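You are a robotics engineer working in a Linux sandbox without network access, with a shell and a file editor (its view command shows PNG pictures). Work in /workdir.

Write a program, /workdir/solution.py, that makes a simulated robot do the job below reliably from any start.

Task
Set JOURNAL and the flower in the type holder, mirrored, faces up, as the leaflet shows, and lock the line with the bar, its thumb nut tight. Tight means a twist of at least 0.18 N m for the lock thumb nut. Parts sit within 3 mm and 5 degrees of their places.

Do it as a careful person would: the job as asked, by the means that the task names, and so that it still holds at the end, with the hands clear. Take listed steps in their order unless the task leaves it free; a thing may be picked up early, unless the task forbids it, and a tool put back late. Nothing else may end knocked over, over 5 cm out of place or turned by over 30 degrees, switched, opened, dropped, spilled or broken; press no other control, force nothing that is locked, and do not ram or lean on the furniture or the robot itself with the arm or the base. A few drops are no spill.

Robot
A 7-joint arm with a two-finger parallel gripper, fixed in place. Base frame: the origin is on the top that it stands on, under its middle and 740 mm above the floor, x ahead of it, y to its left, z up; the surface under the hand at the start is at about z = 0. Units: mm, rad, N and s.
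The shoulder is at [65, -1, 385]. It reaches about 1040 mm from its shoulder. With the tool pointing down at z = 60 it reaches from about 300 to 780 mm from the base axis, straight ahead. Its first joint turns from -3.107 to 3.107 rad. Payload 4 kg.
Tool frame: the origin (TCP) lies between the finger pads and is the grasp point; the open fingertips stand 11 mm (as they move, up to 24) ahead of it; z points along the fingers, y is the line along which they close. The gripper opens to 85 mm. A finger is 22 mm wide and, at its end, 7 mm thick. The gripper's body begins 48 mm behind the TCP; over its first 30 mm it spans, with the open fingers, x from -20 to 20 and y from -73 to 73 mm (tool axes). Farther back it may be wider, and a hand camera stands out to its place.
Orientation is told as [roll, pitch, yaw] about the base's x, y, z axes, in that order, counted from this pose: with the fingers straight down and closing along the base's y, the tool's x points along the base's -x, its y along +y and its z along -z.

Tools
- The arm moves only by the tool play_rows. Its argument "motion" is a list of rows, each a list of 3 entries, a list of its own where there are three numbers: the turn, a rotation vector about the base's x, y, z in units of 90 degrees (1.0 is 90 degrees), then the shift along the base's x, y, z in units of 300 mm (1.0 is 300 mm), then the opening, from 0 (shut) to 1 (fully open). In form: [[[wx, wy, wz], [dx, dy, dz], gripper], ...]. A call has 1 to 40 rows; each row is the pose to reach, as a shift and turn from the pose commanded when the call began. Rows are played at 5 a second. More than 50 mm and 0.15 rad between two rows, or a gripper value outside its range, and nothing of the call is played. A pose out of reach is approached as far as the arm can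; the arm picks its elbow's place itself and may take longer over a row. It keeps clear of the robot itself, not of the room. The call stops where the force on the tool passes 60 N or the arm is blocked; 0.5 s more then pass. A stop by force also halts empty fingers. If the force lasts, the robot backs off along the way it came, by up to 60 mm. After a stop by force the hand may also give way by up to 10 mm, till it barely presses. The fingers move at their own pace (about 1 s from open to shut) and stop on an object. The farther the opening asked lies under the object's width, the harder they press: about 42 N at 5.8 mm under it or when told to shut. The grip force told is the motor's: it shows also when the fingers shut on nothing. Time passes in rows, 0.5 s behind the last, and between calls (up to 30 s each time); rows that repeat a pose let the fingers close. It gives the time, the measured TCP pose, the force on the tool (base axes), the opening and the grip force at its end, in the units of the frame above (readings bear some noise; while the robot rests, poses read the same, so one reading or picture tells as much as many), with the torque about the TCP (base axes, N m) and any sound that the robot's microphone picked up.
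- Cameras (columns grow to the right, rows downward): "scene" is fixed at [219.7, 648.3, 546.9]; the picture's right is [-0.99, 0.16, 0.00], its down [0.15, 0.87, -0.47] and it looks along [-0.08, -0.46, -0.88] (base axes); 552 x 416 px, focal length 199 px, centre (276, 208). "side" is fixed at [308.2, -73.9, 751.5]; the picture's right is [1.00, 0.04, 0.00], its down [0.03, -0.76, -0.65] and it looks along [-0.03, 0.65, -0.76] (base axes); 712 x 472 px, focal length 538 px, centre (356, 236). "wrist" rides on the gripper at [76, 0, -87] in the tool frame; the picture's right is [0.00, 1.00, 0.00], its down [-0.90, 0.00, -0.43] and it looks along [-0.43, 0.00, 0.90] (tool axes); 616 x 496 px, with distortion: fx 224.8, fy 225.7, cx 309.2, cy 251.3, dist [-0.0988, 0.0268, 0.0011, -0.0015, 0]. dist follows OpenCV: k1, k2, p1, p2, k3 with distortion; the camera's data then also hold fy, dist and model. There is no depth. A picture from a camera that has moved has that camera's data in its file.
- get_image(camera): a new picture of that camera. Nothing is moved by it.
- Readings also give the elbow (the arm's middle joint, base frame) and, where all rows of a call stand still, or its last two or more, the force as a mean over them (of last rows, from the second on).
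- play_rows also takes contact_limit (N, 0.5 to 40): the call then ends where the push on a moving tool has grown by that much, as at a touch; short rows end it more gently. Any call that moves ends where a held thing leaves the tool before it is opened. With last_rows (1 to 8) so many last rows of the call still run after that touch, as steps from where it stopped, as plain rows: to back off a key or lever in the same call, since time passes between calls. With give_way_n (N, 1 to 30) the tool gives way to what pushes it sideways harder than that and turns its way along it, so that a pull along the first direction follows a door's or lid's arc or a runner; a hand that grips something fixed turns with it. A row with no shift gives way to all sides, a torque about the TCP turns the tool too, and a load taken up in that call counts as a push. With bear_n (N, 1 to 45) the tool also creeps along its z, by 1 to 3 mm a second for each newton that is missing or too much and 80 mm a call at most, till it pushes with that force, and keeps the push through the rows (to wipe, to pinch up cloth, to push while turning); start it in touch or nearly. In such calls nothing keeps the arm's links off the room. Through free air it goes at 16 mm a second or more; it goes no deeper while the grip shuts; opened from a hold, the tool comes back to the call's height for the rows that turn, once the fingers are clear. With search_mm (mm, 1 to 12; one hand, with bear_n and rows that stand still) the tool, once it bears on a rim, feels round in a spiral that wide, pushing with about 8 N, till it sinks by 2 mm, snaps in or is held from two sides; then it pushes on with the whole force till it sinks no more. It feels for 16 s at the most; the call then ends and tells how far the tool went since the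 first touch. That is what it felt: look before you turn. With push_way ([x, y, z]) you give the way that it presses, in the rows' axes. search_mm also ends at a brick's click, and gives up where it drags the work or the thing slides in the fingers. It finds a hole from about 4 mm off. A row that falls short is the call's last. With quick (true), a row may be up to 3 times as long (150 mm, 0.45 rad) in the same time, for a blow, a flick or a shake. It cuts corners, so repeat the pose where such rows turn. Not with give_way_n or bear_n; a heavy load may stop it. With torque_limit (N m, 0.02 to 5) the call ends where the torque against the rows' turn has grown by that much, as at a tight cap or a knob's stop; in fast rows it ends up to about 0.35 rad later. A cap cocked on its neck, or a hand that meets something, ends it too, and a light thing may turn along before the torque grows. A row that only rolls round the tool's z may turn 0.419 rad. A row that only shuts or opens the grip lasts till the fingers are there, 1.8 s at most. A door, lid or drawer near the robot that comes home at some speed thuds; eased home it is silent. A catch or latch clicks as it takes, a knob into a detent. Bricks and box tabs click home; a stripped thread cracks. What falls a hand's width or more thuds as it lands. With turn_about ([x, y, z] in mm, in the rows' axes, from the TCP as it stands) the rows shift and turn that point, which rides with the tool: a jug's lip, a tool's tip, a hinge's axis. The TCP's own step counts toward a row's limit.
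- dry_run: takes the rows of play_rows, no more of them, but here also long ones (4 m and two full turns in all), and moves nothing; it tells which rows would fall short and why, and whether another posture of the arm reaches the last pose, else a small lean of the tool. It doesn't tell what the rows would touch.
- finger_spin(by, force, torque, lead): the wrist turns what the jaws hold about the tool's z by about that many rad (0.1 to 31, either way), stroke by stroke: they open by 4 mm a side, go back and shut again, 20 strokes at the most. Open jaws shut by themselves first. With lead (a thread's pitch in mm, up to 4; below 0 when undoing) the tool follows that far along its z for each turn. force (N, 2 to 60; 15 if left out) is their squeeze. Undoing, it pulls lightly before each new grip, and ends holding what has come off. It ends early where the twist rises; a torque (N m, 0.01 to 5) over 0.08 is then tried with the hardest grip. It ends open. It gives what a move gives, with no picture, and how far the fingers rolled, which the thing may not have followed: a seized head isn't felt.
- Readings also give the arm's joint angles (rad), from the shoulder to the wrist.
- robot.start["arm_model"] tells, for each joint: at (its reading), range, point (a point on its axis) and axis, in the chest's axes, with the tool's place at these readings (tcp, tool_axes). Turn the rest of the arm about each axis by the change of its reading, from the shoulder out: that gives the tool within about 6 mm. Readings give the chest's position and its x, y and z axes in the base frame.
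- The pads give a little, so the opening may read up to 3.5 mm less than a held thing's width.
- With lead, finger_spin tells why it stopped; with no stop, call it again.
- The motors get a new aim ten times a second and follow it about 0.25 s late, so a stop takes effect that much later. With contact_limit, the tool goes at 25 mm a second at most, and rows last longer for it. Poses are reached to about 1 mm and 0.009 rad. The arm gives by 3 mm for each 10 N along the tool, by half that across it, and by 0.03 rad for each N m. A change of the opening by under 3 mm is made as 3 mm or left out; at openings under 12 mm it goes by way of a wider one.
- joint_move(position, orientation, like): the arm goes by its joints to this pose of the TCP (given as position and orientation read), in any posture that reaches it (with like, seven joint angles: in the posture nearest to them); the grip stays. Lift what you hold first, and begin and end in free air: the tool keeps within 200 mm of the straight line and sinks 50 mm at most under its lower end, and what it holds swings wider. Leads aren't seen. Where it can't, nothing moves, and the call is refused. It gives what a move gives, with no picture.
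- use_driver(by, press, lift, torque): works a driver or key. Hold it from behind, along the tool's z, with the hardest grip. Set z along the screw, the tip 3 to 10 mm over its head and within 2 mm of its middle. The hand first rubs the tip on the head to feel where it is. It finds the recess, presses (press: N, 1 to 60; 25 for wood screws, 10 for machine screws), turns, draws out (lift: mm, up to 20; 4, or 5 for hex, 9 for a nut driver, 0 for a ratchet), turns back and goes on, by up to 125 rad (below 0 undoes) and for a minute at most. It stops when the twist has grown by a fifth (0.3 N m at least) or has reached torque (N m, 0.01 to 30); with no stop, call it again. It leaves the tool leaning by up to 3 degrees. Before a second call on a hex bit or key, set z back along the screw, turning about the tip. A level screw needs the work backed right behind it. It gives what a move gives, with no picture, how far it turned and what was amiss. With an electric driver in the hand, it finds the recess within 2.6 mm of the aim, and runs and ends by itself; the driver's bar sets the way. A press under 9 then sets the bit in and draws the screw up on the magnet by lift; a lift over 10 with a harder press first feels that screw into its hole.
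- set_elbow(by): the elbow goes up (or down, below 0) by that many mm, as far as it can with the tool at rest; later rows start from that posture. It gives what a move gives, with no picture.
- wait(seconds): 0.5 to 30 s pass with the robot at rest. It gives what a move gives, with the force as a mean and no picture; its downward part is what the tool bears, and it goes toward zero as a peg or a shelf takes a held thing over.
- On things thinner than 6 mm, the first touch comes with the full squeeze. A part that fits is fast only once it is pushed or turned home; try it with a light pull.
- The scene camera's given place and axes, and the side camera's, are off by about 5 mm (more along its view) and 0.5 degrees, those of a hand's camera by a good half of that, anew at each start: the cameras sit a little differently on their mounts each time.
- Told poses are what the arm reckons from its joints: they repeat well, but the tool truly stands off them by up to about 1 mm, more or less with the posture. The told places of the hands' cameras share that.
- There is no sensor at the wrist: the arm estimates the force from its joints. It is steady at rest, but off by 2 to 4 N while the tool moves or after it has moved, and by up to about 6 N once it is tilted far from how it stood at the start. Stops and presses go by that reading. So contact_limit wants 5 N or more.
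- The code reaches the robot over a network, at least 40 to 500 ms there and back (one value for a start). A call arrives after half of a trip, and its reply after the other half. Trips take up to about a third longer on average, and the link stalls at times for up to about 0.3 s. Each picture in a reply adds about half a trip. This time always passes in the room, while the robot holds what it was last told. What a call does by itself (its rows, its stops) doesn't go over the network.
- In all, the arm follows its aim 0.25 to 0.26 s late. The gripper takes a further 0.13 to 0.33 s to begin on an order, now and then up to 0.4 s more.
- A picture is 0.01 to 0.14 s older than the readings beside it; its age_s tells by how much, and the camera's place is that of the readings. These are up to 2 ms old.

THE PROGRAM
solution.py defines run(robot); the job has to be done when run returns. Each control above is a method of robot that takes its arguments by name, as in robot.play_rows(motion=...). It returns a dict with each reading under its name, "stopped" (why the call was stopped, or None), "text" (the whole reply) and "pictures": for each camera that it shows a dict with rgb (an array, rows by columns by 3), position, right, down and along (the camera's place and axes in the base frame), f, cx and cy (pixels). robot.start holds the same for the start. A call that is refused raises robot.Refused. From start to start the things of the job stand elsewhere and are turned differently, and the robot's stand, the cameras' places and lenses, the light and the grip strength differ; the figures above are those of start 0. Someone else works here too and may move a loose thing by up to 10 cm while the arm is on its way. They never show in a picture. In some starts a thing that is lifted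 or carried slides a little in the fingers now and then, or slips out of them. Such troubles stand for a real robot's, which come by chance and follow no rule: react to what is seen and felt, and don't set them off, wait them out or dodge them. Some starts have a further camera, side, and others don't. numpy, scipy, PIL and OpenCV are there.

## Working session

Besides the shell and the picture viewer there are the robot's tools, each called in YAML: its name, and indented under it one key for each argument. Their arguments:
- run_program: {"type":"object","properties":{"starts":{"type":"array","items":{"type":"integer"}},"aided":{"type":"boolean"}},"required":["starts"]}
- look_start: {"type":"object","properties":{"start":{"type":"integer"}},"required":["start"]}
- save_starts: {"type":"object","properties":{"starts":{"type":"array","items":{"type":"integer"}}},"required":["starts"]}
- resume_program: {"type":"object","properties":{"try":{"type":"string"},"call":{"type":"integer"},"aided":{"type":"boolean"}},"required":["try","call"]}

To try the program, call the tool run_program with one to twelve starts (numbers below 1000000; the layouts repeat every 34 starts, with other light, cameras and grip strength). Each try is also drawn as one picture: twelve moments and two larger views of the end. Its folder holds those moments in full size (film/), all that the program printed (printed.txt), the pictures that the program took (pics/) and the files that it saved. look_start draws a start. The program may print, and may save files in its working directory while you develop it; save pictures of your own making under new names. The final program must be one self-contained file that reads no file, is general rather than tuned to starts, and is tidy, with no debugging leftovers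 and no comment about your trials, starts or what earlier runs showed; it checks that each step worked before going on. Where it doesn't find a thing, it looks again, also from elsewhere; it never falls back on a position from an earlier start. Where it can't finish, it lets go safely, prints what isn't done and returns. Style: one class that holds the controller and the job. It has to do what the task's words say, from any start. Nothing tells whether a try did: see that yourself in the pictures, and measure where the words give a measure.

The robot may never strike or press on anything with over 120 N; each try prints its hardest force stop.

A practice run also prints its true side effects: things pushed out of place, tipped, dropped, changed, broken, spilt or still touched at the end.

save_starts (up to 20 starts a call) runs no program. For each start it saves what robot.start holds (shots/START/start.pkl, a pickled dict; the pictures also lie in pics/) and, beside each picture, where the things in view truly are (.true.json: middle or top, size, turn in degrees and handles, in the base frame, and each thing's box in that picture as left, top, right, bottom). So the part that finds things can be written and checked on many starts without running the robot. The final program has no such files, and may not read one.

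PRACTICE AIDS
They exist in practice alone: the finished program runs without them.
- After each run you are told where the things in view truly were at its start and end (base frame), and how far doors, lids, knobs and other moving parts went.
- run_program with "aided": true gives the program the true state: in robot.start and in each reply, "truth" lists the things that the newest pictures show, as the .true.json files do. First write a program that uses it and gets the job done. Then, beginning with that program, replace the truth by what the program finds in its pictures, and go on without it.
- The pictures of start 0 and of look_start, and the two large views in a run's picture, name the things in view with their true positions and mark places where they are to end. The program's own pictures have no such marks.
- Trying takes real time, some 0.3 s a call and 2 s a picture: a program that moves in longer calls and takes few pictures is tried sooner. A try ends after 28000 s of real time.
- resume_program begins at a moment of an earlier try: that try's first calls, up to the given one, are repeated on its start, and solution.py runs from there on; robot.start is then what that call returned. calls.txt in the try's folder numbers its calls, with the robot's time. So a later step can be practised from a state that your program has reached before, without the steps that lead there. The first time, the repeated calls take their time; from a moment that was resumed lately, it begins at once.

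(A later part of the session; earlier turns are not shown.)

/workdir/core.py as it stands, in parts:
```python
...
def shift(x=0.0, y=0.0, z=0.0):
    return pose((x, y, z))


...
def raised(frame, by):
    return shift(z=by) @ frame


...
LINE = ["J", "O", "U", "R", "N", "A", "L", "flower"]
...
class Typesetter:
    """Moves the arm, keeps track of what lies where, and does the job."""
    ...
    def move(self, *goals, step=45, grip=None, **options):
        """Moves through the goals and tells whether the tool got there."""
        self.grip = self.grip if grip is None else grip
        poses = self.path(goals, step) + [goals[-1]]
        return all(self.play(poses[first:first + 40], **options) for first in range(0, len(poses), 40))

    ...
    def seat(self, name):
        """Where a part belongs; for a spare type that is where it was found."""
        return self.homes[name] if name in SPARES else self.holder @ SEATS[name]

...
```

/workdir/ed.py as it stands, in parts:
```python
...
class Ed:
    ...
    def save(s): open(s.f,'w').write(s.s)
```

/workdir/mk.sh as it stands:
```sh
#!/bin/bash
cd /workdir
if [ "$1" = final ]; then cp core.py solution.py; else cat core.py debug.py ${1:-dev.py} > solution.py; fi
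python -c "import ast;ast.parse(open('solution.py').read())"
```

run_program:
  starts: [166,167,168,169,170,171,172,173,174,175,176,177]
  aided: false

```text
start 166: the program ran to its end; ended at 697 s after 293 calls; force stops 0; side effects: none; picture: runs/044_start166/film.png
truly, at the start (base frame, mm): letter j type middle [709.0, 204.0, 17.0], turned -4.0 degrees; letter o type middle [659.0, 160.0, 17.0], turned -4.0 degrees; letter u type middle [610.0, 116.0, 17.0], turned -4.0 degrees; letter r type middle [705.0, 157.0, 17.0], turned -4.0 degrees; letter n type middle [613.0, 164.0, 17.0], turned -4.0 degrees; letter a type middle [571.0, 215.0, 17.0], turned -4.0 degrees; letter l type middle [568.0, 167.0, 17.0], turned -4.0 degrees; flower type middle [656.0, 112.0, 17.0], turned -4.0 degrees; lock bar middle [227.0, 408.0, 5.0], turned 116.0 degrees; lock thumb nut middle [264.0, 300.0, 6.0], turned 84.0 degrees; letter t type middle [564.0, 119.0, 17.0], turned -4.0 degrees; type case middle [636.0, 162.0, 6.0], turned -4.0 degrees; letter d type middle [617.0, 212.0, 17.0], turned -4.0 degrees; letter e type middle [663.0, 208.0, 17.0], turned -4.0 degrees
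truly, at the end (base frame, mm): letter j type middle [482.0, 206.0, 52.0], turned 0.0 degrees; letter o type middle [468.0, 206.0, 52.0], turned 0.0 degrees; letter u type middle [452.0, 206.0, 52.0], turned 0.0 degrees; letter r type middle [438.0, 206.0, 52.0], turned 0.0 degrees; letter n type middle [423.0, 206.0, 52.0], turned 0.0 degrees; letter a type middle [406.0, 206.0, 52.0], turned 0.0 degrees; letter l type middle [391.0, 206.0, 52.0], turned 0.0 degrees; flower type middle [376.0, 206.0, 52.0], turned 0.0 degrees; lock bar middle [335.0, 206.0, 44.0], turned 0.0 degrees; lock thumb nut middle [325.0, 206.0, 55.0], turned 109.0 degrees; letter t type middle [564.0, 119.0, 17.0], turned -4.0 degrees; letter d type middle [617.0, 212.0, 17.0], turned -4.0 degrees; type case middle [636.0, 162.0, 6.0], turned -4.0 degrees; leaflet middle [505.0, 504.0, 133.0], turned -6.0 degrees; letter e type middle [663.0, 208.0, 17.0], turned -4.0 degrees

start 167: the program ran to its end; ended at 837 s after 379 calls; force stops 0; side effects: none; picture: runs/044_start167/film.png
truly, at the start (base frame, mm): letter j type middle [684.0, 262.0, 17.0], turned 6.0 degrees; letter o type middle [643.0, 210.0, 17.0], turned 6.0 degrees; letter u type middle [602.0, 157.0, 17.0], turned 6.0 degrees; letter r type middle [689.0, 214.0, 17.0], turned 6.0 degrees; letter n type middle [598.0, 205.0, 17.0], turned 6.0 degrees; letter a type middle [547.0, 248.0, 17.0], turned 6.0 degrees; letter l type middle [552.0, 200.0, 17.0], turned 6.0 degrees; flower type middle [648.0, 162.0, 17.0], turned 6.0 degrees; lock bar middle [240.0, 256.0, 5.0], turned -67.0 degrees; lock thumb nut middle [189.0, 143.0, 6.0], turned 103.0 degrees; leaflet middle [362.0,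 480.0, 133.0], turned 5.0 degrees; foil proof board middle [-10.0, 386.0, 2.0], turned 6.0 degrees
truly, at the end (base frame, mm): letter j type middle [432.0, 157.0, 52.0], turned 0.0 degrees; letter o type middle [418.0, 157.0, 52.0], turned 0.0 degrees; letter u type middle [402.0, 157.0, 52.0], turned 0.0 degrees; letter r type middle [388.0, 157.0, 52.0], turned 0.0 degrees; letter n type middle [373.0, 157.0, 52.0], turned 0.0 degrees; letter a type middle [356.0, 157.0, 52.0], turned 0.0 degrees; letter l type middle [340.0, 157.0, 52.0], turned 0.0 degrees; flower type middle [325.0, 156.0, 52.0], turned 0.0 degrees; lock bar middle [284.0, 157.0, 44.0], turned 0.0 degrees; lock thumb nut middle [275.0, 156.0, 55.0], turned 106.0 degrees; letter t type middle [557.0, 153.0, 17.0], turned 6.0 degrees; letter d type middle [593.0, 253.0, 17.0], turned 6.0 degrees; leaflet middle [362.0, 480.0, 133.0], turned 5.0 degrees; type case middle [620.0, 207.0, 6.0], turned 6.0 degrees; letter e type middle [639.0, 257.0, 17.0], turned 6.0 degrees

start 168: the program ran to its end; ended at 688 s after 284 calls; force stops 0; side effects: none; picture: runs/044_start168/film.png
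truly, at the start (base frame, mm): letter j type middle [799.0, 190.0, 17.0], turned -32.0 degrees; letter o type middle [735.0, 174.0, 17.0], turned -32.0 degrees; letter u type middle [670.0, 158.0, 17.0], turned -32.0 degrees; letter r type middle [774.0, 149.0, 17.0], turned -32.0 degrees; letter n type middle [696.0, 198.0, 17.0], turned -32.0 degrees; letter a type middle [683.0, 263.0, 17.0], turned -32.0 degrees; letter l type middle [657.0, 223.0, 17.0], turned -32.0 degrees; flower type middle [709.0, 133.0, 17.0], turned -32.0 degrees; lock bar middle [309.0, 341.0, 5.0], turned -60.0 degrees; lock thumb nut middle [315.0, 133.0, 6.0], turned -39.0 degrees; foil proof board middle [90.0, 436.0, 2.0], turned 6.0 degrees; leaflet middle [505.0, 501.0, 133.0], turned 2.0 degrees
truly, at the end (base frame, mm): letter j type middle [532.0, 206.0, 52.0], turned 0.0 degrees; letter o type middle [518.0, 206.0, 52.0], turned 0.0 degrees; letter u type middle [503.0, 206.0, 52.0], turned 0.0 degrees; letter r type middle [488.0, 207.0, 52.0], turned 0.0 degrees; letter n type middle [473.0, 207.0, 52.0], turned 0.0 degrees; letter a type middle [456.0, 206.0, 52.0], turned 0.0 degrees; letter l type middle [441.0, 206.0, 52.0], turned 0.0 degrees; flower type middle [425.0, 206.0, 52.0], turned 0.0 degrees; lock bar middle [384.0, 206.0, 44.0], turned 0.0 degrees; lock thumb nut middle [375.0, 206.0, 55.0], turned -51.0 degrees; letter t type middle [631.0, 182.0, 17.0], turned -32.0 degrees; leaflet middle [505.0, 501.0, 133.0], turned 2.0 degrees; letter d type middle [722.0, 239.0, 17.0], turned -32.0 degrees; type case middle [715.0, 186.0, 6.0], turned -32.0 degrees; letter e type middle [760.0, 214.0, 17.0], turned -32.0 degrees

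start 169: the program ran to its end; ended at 732 s after 324 calls; force stops 0; side effects: none; picture: runs/044_start169/film.png
truly, at the start (base frame, mm): letter j type middle [304.0, -750.0, 17.0], turned -94.0 degrees; letter o type middle [259.0, -701.0, 17.0], turned -94.0 degrees; letter u type middle [214.0, -653.0, 17.0], turned -94.0 degrees; letter r type middle [256.0, -747.0, 17.0], turned -94.0 degrees; letter n type middle [262.0, -656.0, 17.0], turned -94.0 degrees; letter a type middle [312.0, -613.0, 17.0], turned -94.0 degrees; letter l type middle [265.0, -610.0, 17.0], turned -94.0 degrees; flower type middle [211.0, -698.0, 17.0], turned -94.0 degrees; lock bar middle [157.0, -212.0, 5.0], turned 139.0 degrees; lock thumb nut middle [394.0, -344.0, 6.0], turned 78.0 degrees; leaflet middle [568.0, -505.0, 133.0], turned -91.0 degrees; foil proof board middle [486.0, -40.0, 2.0], turned -84.0 degrees; letter t type middle [217.0, -607.0, 17.0], turned -94.0 degrees
truly, at the end (base frame, mm): letter j type middle [256.0, -482.0, 52.0], turned -90.0 degrees; letter o type middle [256.0, -469.0, 52.0], turned -90.0 degrees; letter u type middle [256.0, -453.0, 52.0], turned -90.0 degrees; letter r type middle [256.0, -438.0, 52.0], turned -90.0 degrees; letter n type middle [256.0, -423.0, 52.0], turned -90.0 degrees; letter a type middle [256.0, -406.0, 52.0], turned -90.0 degrees; letter l type middle [256.0, -391.0, 52.0], turned -90.0 degrees; flower type middle [256.0, -376.0, 52.0], turned -90.0 degrees; lock bar middle [256.0, -335.0, 44.0], turned -90.0 degrees; lock thumb nut middle [256.0, -325.0, 55.0], turned 123.0 degrees; letter t type middle [217.0, -607.0, 17.0], turned -94.0 degrees; letter d type middle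 [310.0, -659.0, 17.0], turned -94.0 degrees; leaflet middle [568.0, -505.0, 133.0], turned -91.0 degrees; type case middle [260.0, -678.0, 6.0], turned -94.0 degrees; letter e type middle [307.0, -704.0, 17.0], turned -94.0 degrees

start 170: the program ran to its end; ended at 783 s after 339 calls; force stops 0; side effects: none; picture: runs/044_start170/film.png
truly, at the start (base frame, mm): letter j type middle [385.0, 717.0, 17.0], turned 30.0 degrees; letter o type middle [369.0, 653.0, 17.0], turned 30.0 degrees; letter u type middle [353.0, 588.0, 17.0], turned 30.0 degrees; letter r type middle [409.0, 676.0, 17.0], turned 30.0 degrees; letter n type middle [329.0, 630.0, 17.0], turned 30.0 degrees; letter a type middle [265.0, 649.0, 17.0], turned 30.0 degrees; letter l type middle [289.0, 607.0, 17.0], turned 30.0 degrees; flower type middle [393.0, 611.0, 17.0], turned 30.0 degrees; lock bar middle [142.0, 234.0, 5.0], turned 85.0 degrees; lock thumb nut middle [75.0, 278.0, 6.0], turned 124.0 degrees; leaflet middle [-15.0, 686.0, 133.0], turned 53.0 degrees; foil proof board middle [-315.0, 372.0, 2.0], turned 51.0 degrees
truly, at the end (base frame, mm): letter j type middle [160.0, 522.0, 52.0], turned 45.0 degrees; letter o type middle [150.0, 512.0, 52.0], turned 45.0 degrees; letter u type middle [139.0, 501.0, 52.0], turned 45.0 degrees; letter r type middle [129.0, 491.0, 52.0], turned 46.0 degrees; letter n type middle [118.0, 480.0, 52.0], turned 45.0 degrees; letter a type middle [107.0, 468.0, 52.0], turned 45.0 degrees; letter l type middle [96.0, 458.0, 52.0], turned 45.0 degrees; flower type middle [85.0, 447.0, 52.0], turned 45.0 degrees; lock bar middle [56.0, 418.0, 44.0], turned 45.0 degrees; lock thumb nut middle [49.0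, 411.0, 55.0], turned -33.0 degrees; leaflet middle [-15.0, 686.0, 133.0], turned 53.0 degrees; letter t type middle [313.0, 565.0, 17.0], turned 30.0 degrees; letter d type middle [305.0, 672.0, 17.0], turned 30.0 degrees; type case middle [349.0, 641.0, 6.0], turned 30.0 degrees; letter e type middle [345.0, 694.0, 17.0], turned 30.0 degrees

start 171: the program ran to its end; ended at 1232 s after 1202 calls; force stops 0; side effects: none; picture: runs/044_start171/film.png
truly, at the start (base frame, mm): letter j type middle [802.0, 202.0, 17.0], turned -30.0 degrees; letter o type middle [738.0, 184.0, 17.0], turned -30.0 degrees; letter u type middle [674.0, 166.0, 17.0], turned -30.0 degrees; letter r type middle [778.0, 161.0, 17.0], turned -30.0 degrees; letter n type middle [699.0, 207.0, 17.0], turned -30.0 degrees; letter a type middle [683.0, 272.0, 17.0], turned -30.0 degrees; letter l type middle [659.0, 231.0, 17.0], turned -30.0 degrees; flower type middle [714.0, 143.0, 17.0], turned -30.0 degrees; lock bar middle [263.0, 191.0, 5.0], turned 122.0 degrees; lock thumb nut middle [291.0, 286.0, 6.0], turned -11.0 degrees; letter t type middle [635.0, 189.0, 17.0], turned -30.0 degrees
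truly, at the end (base frame, mm): letter j type middle [532.0, 206.0, 52.0], turned 0.0 degrees; letter o type middle [518.0, 206.0, 52.0], turned 0.0 degrees; letter u type middle [502.0, 206.0, 52.0], turned 0.0 degrees; letter r type middle [488.0, 206.0, 52.0], turned 0.0 degrees; letter n type middle [473.0, 206.0, 52.0], turned 0.0 degrees; letter a type middle [456.0, 206.0, 52.0], turned 0.0 degrees; letter l type middle [440.0, 206.0, 52.0], turned 0.0 degrees; flower type middle [425.0, 206.0, 52.0], turned 0.0 degrees; lock bar middle [385.0, 206.0, 45.0], turned 0.0 degrees; lock thumb nut middle [370.0, 260.0, 6.0], turned 149.0 degrees; leaflet middle [459.0, 457.0, 133.0], turned -7.0 degrees; letter t type middle [635.0, 189.0, 17.0], turned -30.0 degrees; letter d type middle [723.0, 249.0, 17.0], turned -30.0 degrees; type case middle [718.0, 196.0, 6.0], turned -30.0 degrees; letter e type middle [763.0, 225.0, 17.0], turned -30.0 degrees
Not in place: nut.

start 172: the program ran to its end; ended at 1054 s after 397 calls; force stops 0; side effects: none; picture: runs/044_start172/film.png
truly, at the start (base frame, mm): letter j type middle [767.0, 202.0, 17.0], turned -15.0 degrees; letter o type middle [710.0, 168.0, 17.0], turned -15.0 degrees; letter u type middle [653.0, 133.0, 17.0], turned -15.0 degrees; letter r type middle [755.0, 156.0, 17.0], turned -15.0 degrees; letter n type middle [666.0, 180.0, 17.0], turned -15.0 degrees; letter a type middle [634.0, 238.0, 17.0], turned -15.0 degrees; letter l type middle [621.0, 192.0, 17.0], turned -15.0 degrees; flower type middle [698.0, 122.0, 17.0], turned -15.0 degrees; lock bar middle [225.0, 294.0, 5.0], turned -67.0 degrees; lock thumb nut middle [253.0, 37.0, 6.0], turned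 86.0 degrees; letter t type middle [609.0, 145.0, 17.0], turned -15.0 degrees; letter d type middle [678.0, 226.0, 17.0], turned -15.0 degrees; type case middle [688.0, 174.0, 6.0], turned -15.0 degrees
truly, at the end (base frame, mm): letter j type middle [482.0, 256.0, 52.0], turned 0.0 degrees; letter o type middle [468.0, 256.0, 52.0], turned 0.0 degrees; letter u type middle [453.0, 256.0, 52.0], turned 0.0 degrees; letter r type middle [438.0, 256.0, 52.0], turned 0.0 degrees; letter n type middle [423.0, 256.0, 52.0], turned 0.0 degrees; letter a type middle [406.0, 256.0, 52.0], turned 0.0 degrees; letter l type middle [390.0, 256.0, 52.0], turned 0.0 degrees; flower type middle [375.0, 256.0, 52.0], turned 0.0 degrees; lock bar middle [334.0, 256.0, 44.0], turned 0.0 degrees; lock thumb nut middle [325.0, 256.0, 55.0], turned 162.0 degrees; leaflet middle [499.0, 485.0, 133.0], turned 10.0 degrees; letter t type middle [609.0, 145.0, 17.0], turned -15.0 degrees; letter d type middle [678.0, 226.0, 17.0], turned -15.0 degrees; type case middle [688.0, 174.0, 6.0], turned -15.0 degrees; letter e type middle [723.0, 214.0, 17.0], turned -15.0 degrees

start 173: the program ran to its end; ended at 635 s after 286 calls; force stops 0; side effects: none; picture: runs/044_start173/film.png
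truly, at the start (base frame, mm): letter j type middle [816.0, 293.0, 17.0], turned -7.0 degrees; letter o type middle [764.0, 251.0, 17.0], turned -7.0 degrees; letter u type middle [712.0, 209.0, 17.0], turned -7.0 degrees; letter r type middle [810.0, 245.0, 17.0], turned -7.0 degrees; letter n type middle [718.0, 257.0, 17.0], turned -7.0 degrees; letter a type middle [679.0, 311.0, 17.0], turned -7.0 degrees; letter l type middle [673.0, 263.0, 17.0], turned -7.0 degrees; flower type middle [758.0, 204.0, 17.0], turned -7.0 degrees; lock bar middle [460.0, 86.0, 5.0], turned 35.0 degrees; lock thumb nut middle [519.0, 321.0, 6.0], turned -157.0 degrees; leaflet middle [466.0, 537.0, 133.0], turned 3.0 degrees; foil proof board middle [140.0, 486.0, 2.0], turned 6.0 degrees
truly, at the end (base frame, mm): letter j type middle [582.0, 257.0, 52.0], turned 0.0 degrees; letter o type middle [568.0, 257.0, 52.0], turned 0.0 degrees; letter u type middle [552.0, 257.0, 52.0], turned 0.0 degrees; letter r type middle [538.0, 256.0, 52.0], turned 0.0 degrees; letter n type middle [523.0, 256.0, 52.0], turned 0.0 degrees; letter a type middle [506.0, 257.0, 52.0], turned 0.0 degrees; letter l type middle [491.0, 256.0, 52.0], turned 0.0 degrees; flower type middle [475.0, 257.0, 52.0], turned 0.0 degrees; lock bar middle [435.0, 256.0, 44.0], turned 0.0 degrees; lock thumb nut middle [425.0, 256.0, 55.0], turned -153.0 degrees; letter t type middle [667.0, 215.0, 17.0], turned -7.0 degrees; leaflet middle [466.0, 537.0, 133.0], turned 3.0 degrees; letter d type middle [724.0, 305.0, 17.0], turned -7.0 degrees; type case middle [741.0, 254.0, 6.0], turned -7.0 degrees; letter e type middle [770.0, 299.0, 17.0], turned -7.0 degrees

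start 174: the program ran to its end; ended at 818 s after 338 calls; force stops 0; side effects: none; picture: runs/044_start174/film.png
truly, at the start (base frame, mm): letter j type middle [711.0, 194.0, 17.0], turned -29.0 degrees; letter o type middle [648.0, 175.0, 17.0], turned -29.0 degrees; letter u type middle [584.0, 156.0, 17.0], turned -29.0 degrees; letter r type middle [688.0, 152.0, 17.0], turned -29.0 degrees; letter n type middle [608.0, 197.0, 17.0], turned -29.0 degrees; letter a type middle [591.0, 262.0, 17.0], turned -29.0 degrees; letter l type middle [568.0, 220.0, 17.0], turned -29.0 degrees; flower type middle [624.0, 133.0, 17.0], turned -29.0 degrees; lock bar middle [355.0, 157.0, 5.0], turned -17.0 degrees; lock thumb nut middle [303.0, 360.0, 6.0], turned 114.0 degrees; letter t type middle [544.0, 178.0, 17.0], turned -29.0 degrees; letter d type middle [631.0, 239.0, 17.0], turned -29.0 degrees; type case middle [628.0, 186.0, 6.0], turned -29.0 degrees; letter e type middle [671.0, 217.0, 17.0], turned -29.0 degrees; leaflet middle [457.0, 599.0, 133.0], turned -1.0 degrees
truly, at the end (base frame, mm): letter j type middle [482.0, 256.0, 52.0], turned 0.0 degrees; letter o type middle [469.0, 256.0, 52.0], turned 0.0 degrees; letter u type middle [453.0, 256.0, 52.0], turned 0.0 degrees; letter r type middle [438.0, 256.0, 52.0], turned 0.0 degrees; letter n type middle [423.0, 256.0, 52.0], turned 0.0 degrees; letter a type middle [406.0, 256.0, 52.0], turned 0.0 degrees; letter l type middle [391.0, 256.0, 52.0], turned 0.0 degrees; flower type middle [376.0, 256.0, 52.0], turned 0.0 degrees; lock bar middle [335.0, 256.0, 44.0], turned 0.0 degrees; lock thumb nut middle [325.0, 256.0, 55.0], turned 153.0 degrees; letter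 t type middle [544.0, 178.0, 17.0], turned -29.0 degrees; letter d type middle [631.0, 239.0, 17.0], turned -29.0 degrees; type case middle [628.0, 186.0, 6.0], turned -29.0 degrees; letter e type middle [671.0, 217.0, 17.0], turned -29.0 degrees; leaflet middle [457.0, 599.0, 133.0], turned -1.0 degrees

start 175: the program ran to its end; ended at 725 s after 325 calls; force stops 0; side effects: none; picture: runs/044_start175/film.png
truly, at the start (base frame, mm): letter j type middle [853.0, 189.0, 17.0], turned -29.0 degrees; letter o type middle [789.0, 169.0, 17.0], turned -29.0 degrees; letter u type middle [726.0, 149.0, 17.0], turned -29.0 degrees; letter r type middle [830.0, 147.0, 17.0], turned -29.0 degrees; letter n type middle [749.0, 191.0, 17.0], turned -29.0 degrees; letter a type middle [732.0, 256.0, 17.0], turned -29.0 degrees; letter l type middle [709.0, 214.0, 17.0], turned -29.0 degrees; flower type middle [766.0, 127.0, 17.0], turned -29.0 degrees; lock bar middle [239.0, 218.0, 5.0], turned -116.0 degrees; lock thumb nut middle [426.0, 274.0, 6.0], turned -16.0 degrees; letter t type middle [686.0, 172.0, 17.0], turned -29.0 degrees
truly, at the end (base frame, mm): letter j type middle [582.0, 206.0, 52.0], turned 0.0 degrees; letter o type middle [568.0, 206.0, 52.0], turned 0.0 degrees; letter u type middle [552.0, 206.0, 52.0], turned 0.0 degrees; letter r type middle [538.0, 206.0, 52.0], turned 0.0 degrees; letter n type middle [522.0, 206.0, 52.0], turned 0.0 degrees; letter a type middle [505.0, 206.0, 52.0], turned 0.0 degrees; letter l type middle [491.0, 206.0, 52.0], turned 0.0 degrees; flower type middle [475.0, 206.0, 52.0], turned 0.0 degrees; lock bar middle [434.0, 206.0, 44.0], turned 0.0 degrees; lock thumb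 nut middle [425.0, 206.0, 55.0], turned 1.0 degrees; letter t type middle [686.0, 172.0, 17.0], turned -29.0 degrees; leaflet middle [541.0, 475.0, 133.0], turned -14.0 degrees; letter d type middle [772.0, 233.0, 17.0], turned -29.0 degrees; type case middle [769.0, 180.0, 6.0], turned -29.0 degrees; letter e type middle [813.0, 211.0, 17.0], turned -29.0 degrees

start 176: the program ran to its end; ended at 920 s after 368 calls; force stops 0; side effects: none; picture: runs/044_start176/film.png
truly, at the start (base frame, mm): letter j type middle [749.0, 214.0, 17.0], turned -17.0 degrees; letter o type middle [691.0, 182.0, 17.0], turned -17.0 degrees; letter u type middle [633.0, 150.0, 17.0], turned -17.0 degrees; letter r type middle [735.0, 169.0, 17.0], turned -17.0 degrees; letter n type middle [647.0, 196.0, 17.0], turned -17.0 degrees; letter a type middle [617.0, 256.0, 17.0], turned -17.0 degrees; letter l type middle [603.0, 210.0, 17.0], turned -17.0 degrees; flower type middle [677.0, 136.0, 17.0], turned -17.0 degrees; lock bar middle [376.0, 394.0, 5.0], turned 135.0 degrees; lock thumb nut middle [171.0, 206.0, 6.0], turned -169.0 degrees; letter t type middle [589.0, 164.0, 17.0], turned -17.0 degrees; type case middle [669.0, 189.0, 6.0], turned -17.0 degrees; letter d type middle [661.0, 242.0, 17.0], turned -17.0 degrees; letter e type middle [705.0, 228.0, 17.0], turned -17.0 degrees
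truly, at the end (base frame, mm): letter j type middle [482.0, 206.0, 52.0], turned 0.0 degrees; letter o type middle [469.0, 206.0, 52.0], turned 0.0 degrees; letter u type middle [453.0, 206.0, 52.0], turned 0.0 degrees; letter r type middle [438.0, 206.0, 52.0], turned 0.0 degrees; letter n type middle [424.0, 206.0, 52.0], turned 0.0 degrees; letter a type middle [407.0, 206.0, 52.0], turned 0.0 degrees; letter l type middle [392.0, 206.0, 52.0], turned 0.0 degrees; flower type middle [377.0, 206.0, 52.0], turned 0.0 degrees; lock bar middle [334.0, 206.0, 44.0], turned 0.0 degrees; lock thumb nut middle [325.0, 206.0, 55.0], turned -171.0 degrees; letter t type middle [589.0, 164.0, 17.0], turned -17.0 degrees; letter d type middle [661.0, 242.0, 17.0], turned -17.0 degrees; type case middle [669.0, 189.0, 6.0], turned -17.0 degrees; leaflet middle [400.0, 547.0, 133.0], turned -3.0 degrees; letter e type middle [705.0, 228.0, 17.0], turned -17.0 degrees

start 177: the program ran to its end; ended at 817 s after 334 calls; force stops 0; side effects: none; picture: runs/044_start177/film.png
truly, at the start (base frame, mm): letter j type middle [776.0, 308.0, 17.0], turned 5.0 degrees; letter o type middle [734.0, 256.0, 17.0], turned 5.0 degrees; letter u type middle [692.0, 204.0, 17.0], turned 5.0 degrees; letter r type middle [780.0, 260.0, 17.0], turned 5.0 degrees; letter n type middle [688.0, 252.0, 17.0], turned 5.0 degrees; letter a type middle [639.0, 296.0, 17.0], turned 5.0 degrees; letter l type middle [643.0, 249.0, 17.0], turned 5.0 degrees; flower type middle [738.0, 208.0, 17.0], turned 5.0 degrees; lock bar middle [194.0, 326.0, 5.0], turned -140.0 degrees; lock thumb nut middle [420.0, 180.0, 6.0], turned 142.0 degrees; letter t type middle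 [646.0, 201.0, 17.0], turned 5.0 degrees
truly, at the end (base frame, mm): letter j type middle [532.0, 257.0, 52.0], turned 0.0 degrees; letter o type middle [518.0, 257.0, 52.0], turned 0.0 degrees; letter u type middle [503.0, 257.0, 52.0], turned 0.0 degrees; letter r type middle [488.0, 256.0, 52.0], turned 0.0 degrees; letter n type middle [473.0, 257.0, 52.0], turned 0.0 degrees; letter a type middle [457.0, 256.0, 52.0], turned 0.0 degrees; letter l type middle [441.0, 256.0, 52.0], turned 0.0 degrees; flower type middle [425.0, 257.0, 52.0], turned 0.0 degrees; lock bar middle [384.0, 257.0, 44.0], turned 0.0 degrees; lock thumb nut middle [375.0, 256.0, 55.0], turned -164.0 degrees; letter t type middle [646.0, 201.0, 17.0], turned 5.0 degrees; letter d type middle [684.0, 300.0, 17.0], turned 5.0 degrees; leaflet middle [574.0, 535.0, 133.0], turned 15.0 degrees; type case middle [711.0, 254.0, 6.0], turned 5.0 degrees; letter e type middle [730.0, 304.0, 17.0], turned 5.0 degrees
```

```bash
cd /workdir; ls runs/044_start171/pics | grep png | wc -l; awk '{print $NF}' runs/044_start171/calls.txt | sed -n '185,330p' | uniq -c | awk '{printf "%s*%s ", $1,$2}'; echo; ls runs/044_start171/pics | grep png | sed -n '36,70p' | tr '\n' ' '
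```

```text
361
5*play_rows 1*get_image 3*play_rows 1*dry_run 1*play_rows 1*get_image 1*play_rows 1*get_image 1*dry_run 1*play_rows 1*get_image 5*play_rows 1*get_image 5*play_rows 1*dry_run 1*play_rows 1*get_image 4*play_rows 1*dry_run 1*play_rows 1*get_image 1*dry_run 1*play_rows 1*get_image 1*dry_run 1*play_rows 1*get_image 1*dry_run 1*play_rows 1*get_image 1*dry_run 1*play_rows 1*get_image 1*dry_run 1*play_rows 1*get_image 1*dry_run 1*play_rows 1*get_image 1*dry_run 1*play_rows 1*get_image 1*dry_run 1*play_rows 1*get_image 1*dry_run 1*play_rows 1*get_image 1*dry_run 1*play_rows 1*get_image 1*dry_run 1*play_rows 1*get_image 1*dry_run 1*play_rows 1*get_image 1*dry_run 1*play_rows 1*get_image 1*dry_run 1*play_rows 1*get_image 1*dry_run 1*play_rows 1*get_image 1*dry_run 1*play_rows 1*get_image 1*dry_run 1*play_rows 1*get_image 1*dry_run 1*play_rows 1*get_image 1*dry_run 1*play_rows 1*get_image 1*dry_run 1*play_rows 1*get_image 1*dry_run 1*play_rows 1*get_image 1*dry_run 1*play_rows 1*get_image 1*dry_run 1*play_rows 1*get_image 1*dry_run 1*play_rows 1*get_image 1*dry_run 1*play_rows 1*get_image 1*dry_run 1*play_rows 1*get_image 1*dry_run 1*play_rows 1*get_image 1*dry_run 1*play_rows 1*get_image 1*dry_run 1*play_rows 1*get_image 1*dry_run 1*play_rows 1*get_image 1*dry_run 1*play_rows 1*get_image 1*dry_run 1*play_rows 1*get_image 1*dry_run 1*play_rows 1*get_image 1*dry_run 1*play_rows 1*get_image 1*dry_run 1*play_rows 1*get_image 1*dry_run 1*play_rows 1*get_image 
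103_wrist.png 1042_wrist.png 1047_wrist.png 1050_wrist.png 1053_wrist.png 1056_wrist.png 1059_wrist.png 1063_wrist.png 1066_wrist.png 1069_wrist.png 1072_wrist.png 1075_wrist.png 1079_wrist.png 1082_wrist.png 1085_wrist.png 1088_wrist.png 1091_wrist.png 1095_wrist.png 1098_wrist.png 1102_wrist.png 1105_wrist.png 1108_wrist.png 1112_wrist.png 1115_wrist.png 1118_wrist.png 1121_wrist.png 1124_wrist.png 1128_wrist.png 1131_wrist.png 1134_wrist.png 1137_wrist.png 1140_wrist.png 1144_wrist.png 1147_wrist.png 114_wrist.png 
```

View /workdir/runs/044_start171/film.png

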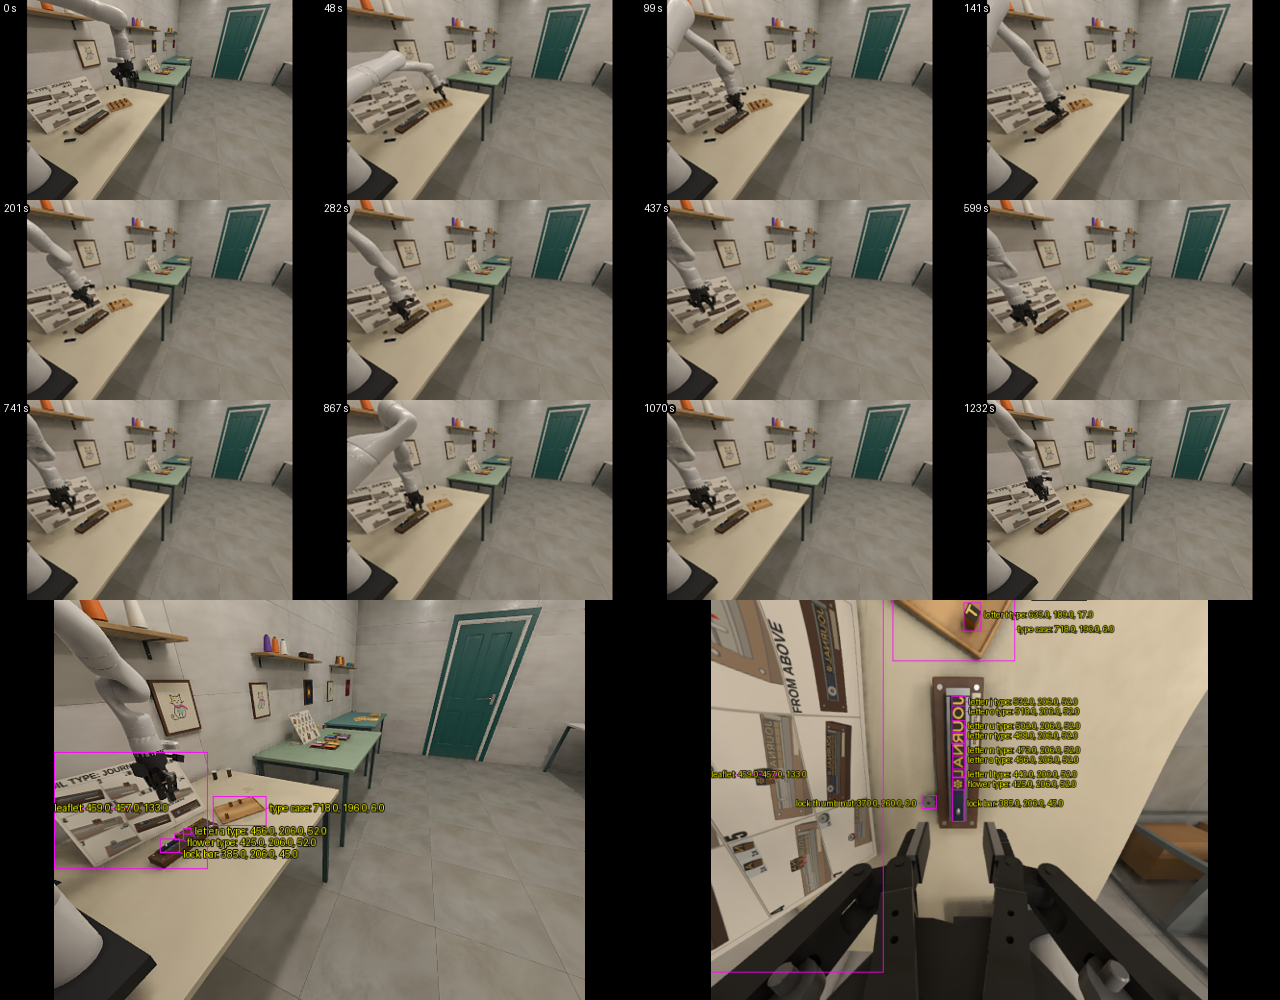

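```bash
cd /workdir && echo "LIMIT=330" > dev.py && ./mk.sh
```

```text
(no output)
```

run_program:
  starts: [171]
  aided: true

```text
start 171: the program ran to its end; ended at 679 s after 330 calls; force stops 0; side effects: none; picture: runs/045_start171/film.png
truly, at the start (base frame, mm): letter j type middle [802.0, 202.0, 17.0], turned -30.0 degrees; letter o type middle [738.0, 184.0, 17.0], turned -30.0 degrees; letter u type middle [674.0, 166.0, 17.0], turned -30.0 degrees; letter r type middle [778.0, 161.0, 17.0], turned -30.0 degrees; letter n type middle [699.0, 207.0, 17.0], turned -30.0 degrees; letter a type middle [683.0, 272.0, 17.0], turned -30.0 degrees; letter l type middle [659.0, 231.0, 17.0], turned -30.0 degrees; flower type middle [714.0, 143.0, 17.0], turned -30.0 degrees; lock bar middle [263.0, 191.0, 5.0], turned 122.0 degrees; lock thumb nut middle [291.0, 286.0, 6.0], turned -11.0 degrees; letter t type middle [635.0, 189.0, 17.0], turned -30.0 degrees
truly, at the end (base frame, mm): letter j type middle [532.0, 206.0, 52.0], turned 0.0 degrees; letter o type middle [518.0, 206.0, 52.0], turned 0.0 degrees; letter u type middle [502.0, 206.0, 52.0], turned 0.0 degrees; letter r type middle [488.0, 206.0, 52.0], turned 0.0 degrees; letter n type middle [473.0, 206.0, 52.0], turned 0.0 degrees; letter a type middle [456.0, 206.0, 52.0], turned 0.0 degrees; letter l type middle [441.0, 206.0, 52.0], turned 0.0 degrees; flower type middle [425.0, 206.0, 52.0], turned 0.0 degrees; lock bar middle [385.0, 206.0, 44.0], turned 0.0 degrees; lock thumb nut middle [375.0, 206.0, 55.0], turned 38.0 degrees; leaflet middle [459.0, 457.0, 133.0], turned -7.0 degrees; letter t type middle [633.0, 190.0, 17.0], turned -34.0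 degrees; type case middle [718.0, 196.0, 6.0], turned -30.0 degrees; letter d type middle [723.0, 249.0, 17.0], turned -30.0 degrees; foil proof board middle [90.0, 436.0, 2.0], turned 6.0 degrees; letter e type middle [763.0, 225.0, 17.0], turned -30.0 degrees
CRASH "solution.py", line 666, in play
    self.reading = self.robot.play_rows(motion=self.rows(poses), **options)
                   ~~~~~~~~~~~~~~~~~~~~^^^^^^^^^^^^^^^^^^^^^^^^^^^^^^^^^^^^
  File "solution.py", line 1435, in g
    assert s.n < LIMIT, 'limit'
           ^^^^^^^^^^^
AssertionError: limit
```

```bash
cd /workdir && sed -n '196,250p' runs/044_start171/calls.txt | awk '{printf "%s:%s ", $1,substr($NF,1,3)}'; echo; python - <<'E'
from PIL import Image, ImageDraw
import glob
fs=sorted(glob.glob('/workdir/runs/044_start171/pics/*_wrist.png'),key=lambda f:int(f.split('/')[-1].split('_')[0]))
fs=[f for f in fs if 200<=int(f.split('/')[-1].split('_')[0])][:12]
M=Image.new('RGB',(4*400,3*260))
for i,f in enumerate(fs):
    im=Image.open(f).convert('RGB').crop((0,0,616,400)).resize((400,260)); ImageDraw.Draw(im).text((4,4),f.split('/')[-1],fill='red'); M.paste(im,(i%4*400,i//4*260))
M.save('/workdir/v/m171.png')
E
```

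```text
196:get 197:pla 198:get 199:dry 200:pla 201:get 202:pla 203:pla 204:pla 205:pla 206:pla 207:get 208:pla 209:pla 210:pla 211:pla 212:pla 213:dry 214:pla 215:get 216:pla 217:pla 218:pla 219:pla 220:dry 221:pla 222:get 223:dry 224:pla 225:get 226:dry 227:pla 228:get 229:dry 230:pla 231:get 232:dry 233:pla 234:get 235:dry 236:pla 237:get 238:dry 239:pla 240:get 241:dry 242:pla 243:get 244:dry 245:pla 246:get 247:dry 248:pla 249:get 250:dry 
```

View /workdir/v/m171.png

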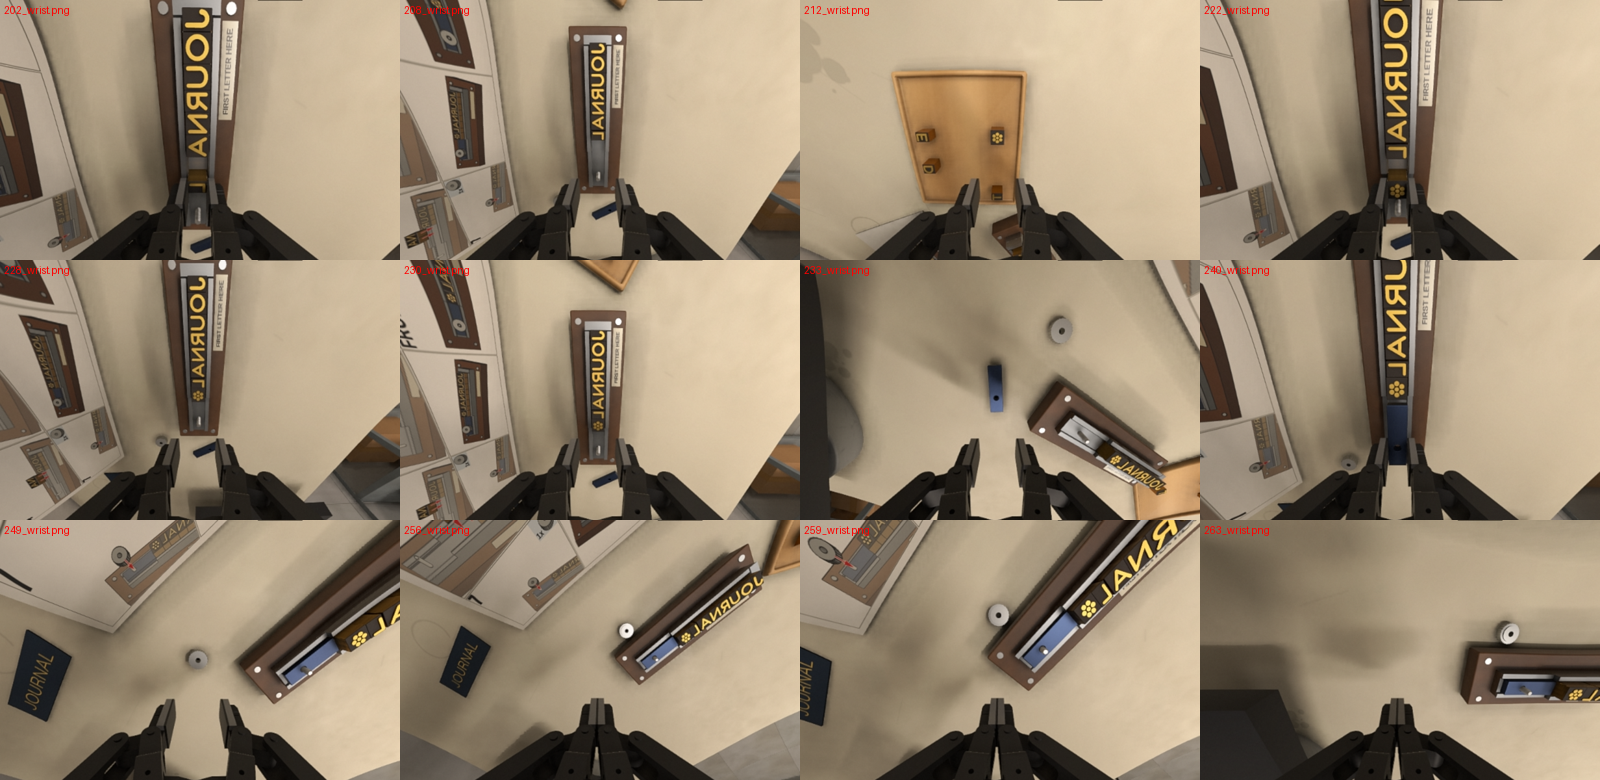

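```bash
cd /workdir && cat > dev_res.py <<'E'
LIMIT = 140
_lh = Typesetter.locate_holder
def lh(self):
    self.grip = 0
    self.move(raised(self.tool, 100))
    _lh(self)
    self.places.pop('nut', None)
    for n in LINE + ['bar']:
        self.places[n] = self.seat(n); self.done.add(n)
    self.lost = self.holder @ shift(-72, 60)
Typesetter.locate_holder = lh
E
./mk.sh dev_res.py
```

```text
(no output)
```

resume_program:
  try: "044_start171"
  call: 219
  aided: true

```text
start 171: the program ran to its end; ended at 363 s after 17 calls; force stops 0; side effects: none; picture: runs/046_start171/film.png
truly, at the start (base frame, mm): letter j type middle [802.0, 202.0, 17.0], turned -30.0 degrees; letter o type middle [738.0, 184.0, 17.0], turned -30.0 degrees; letter u type middle [674.0, 166.0, 17.0], turned -30.0 degrees; letter r type middle [778.0, 161.0, 17.0], turned -30.0 degrees; letter n type middle [699.0, 207.0, 17.0], turned -30.0 degrees; letter a type middle [683.0, 272.0, 17.0], turned -30.0 degrees; letter l type middle [659.0, 231.0, 17.0], turned -30.0 degrees; flower type middle [714.0, 143.0, 17.0], turned -30.0 degrees; lock bar middle [263.0, 191.0, 5.0], turned 122.0 degrees; lock thumb nut middle [291.0, 286.0, 6.0], turned -11.0 degrees; letter t type middle [635.0, 189.0, 17.0], turned -30.0 degrees
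truly, at the end (base frame, mm): letter j type middle [532.0, 206.0, 52.0], turned 0.0 degrees; letter o type middle [518.0, 206.0, 52.0], turned 0.0 degrees; letter u type middle [502.0, 206.0, 52.0], turned 0.0 degrees; letter r type middle [488.0, 206.0, 52.0], turned 0.0 degrees; letter n type middle [473.0, 206.0, 52.0], turned 0.0 degrees; letter a type middle [456.0, 206.0, 52.0], turned 0.0 degrees; letter l type middle [440.0, 206.0, 52.0], turned 0.0 degrees; flower type middle [425.0, 206.0, 52.0], turned 0.0 degrees; lock bar middle [385.0, 206.0, 45.0], turned 0.0 degrees; lock thumb nut middle [370.0, 260.0, 6.0], turned 149.0 degrees; foil proof board middle [90.0, 436.0, 2.0], turned 6.0 degrees
Stopped: the type holder was not found.
Not in place: J, O, U, R, N, A, L, flower, bar, nut.
```

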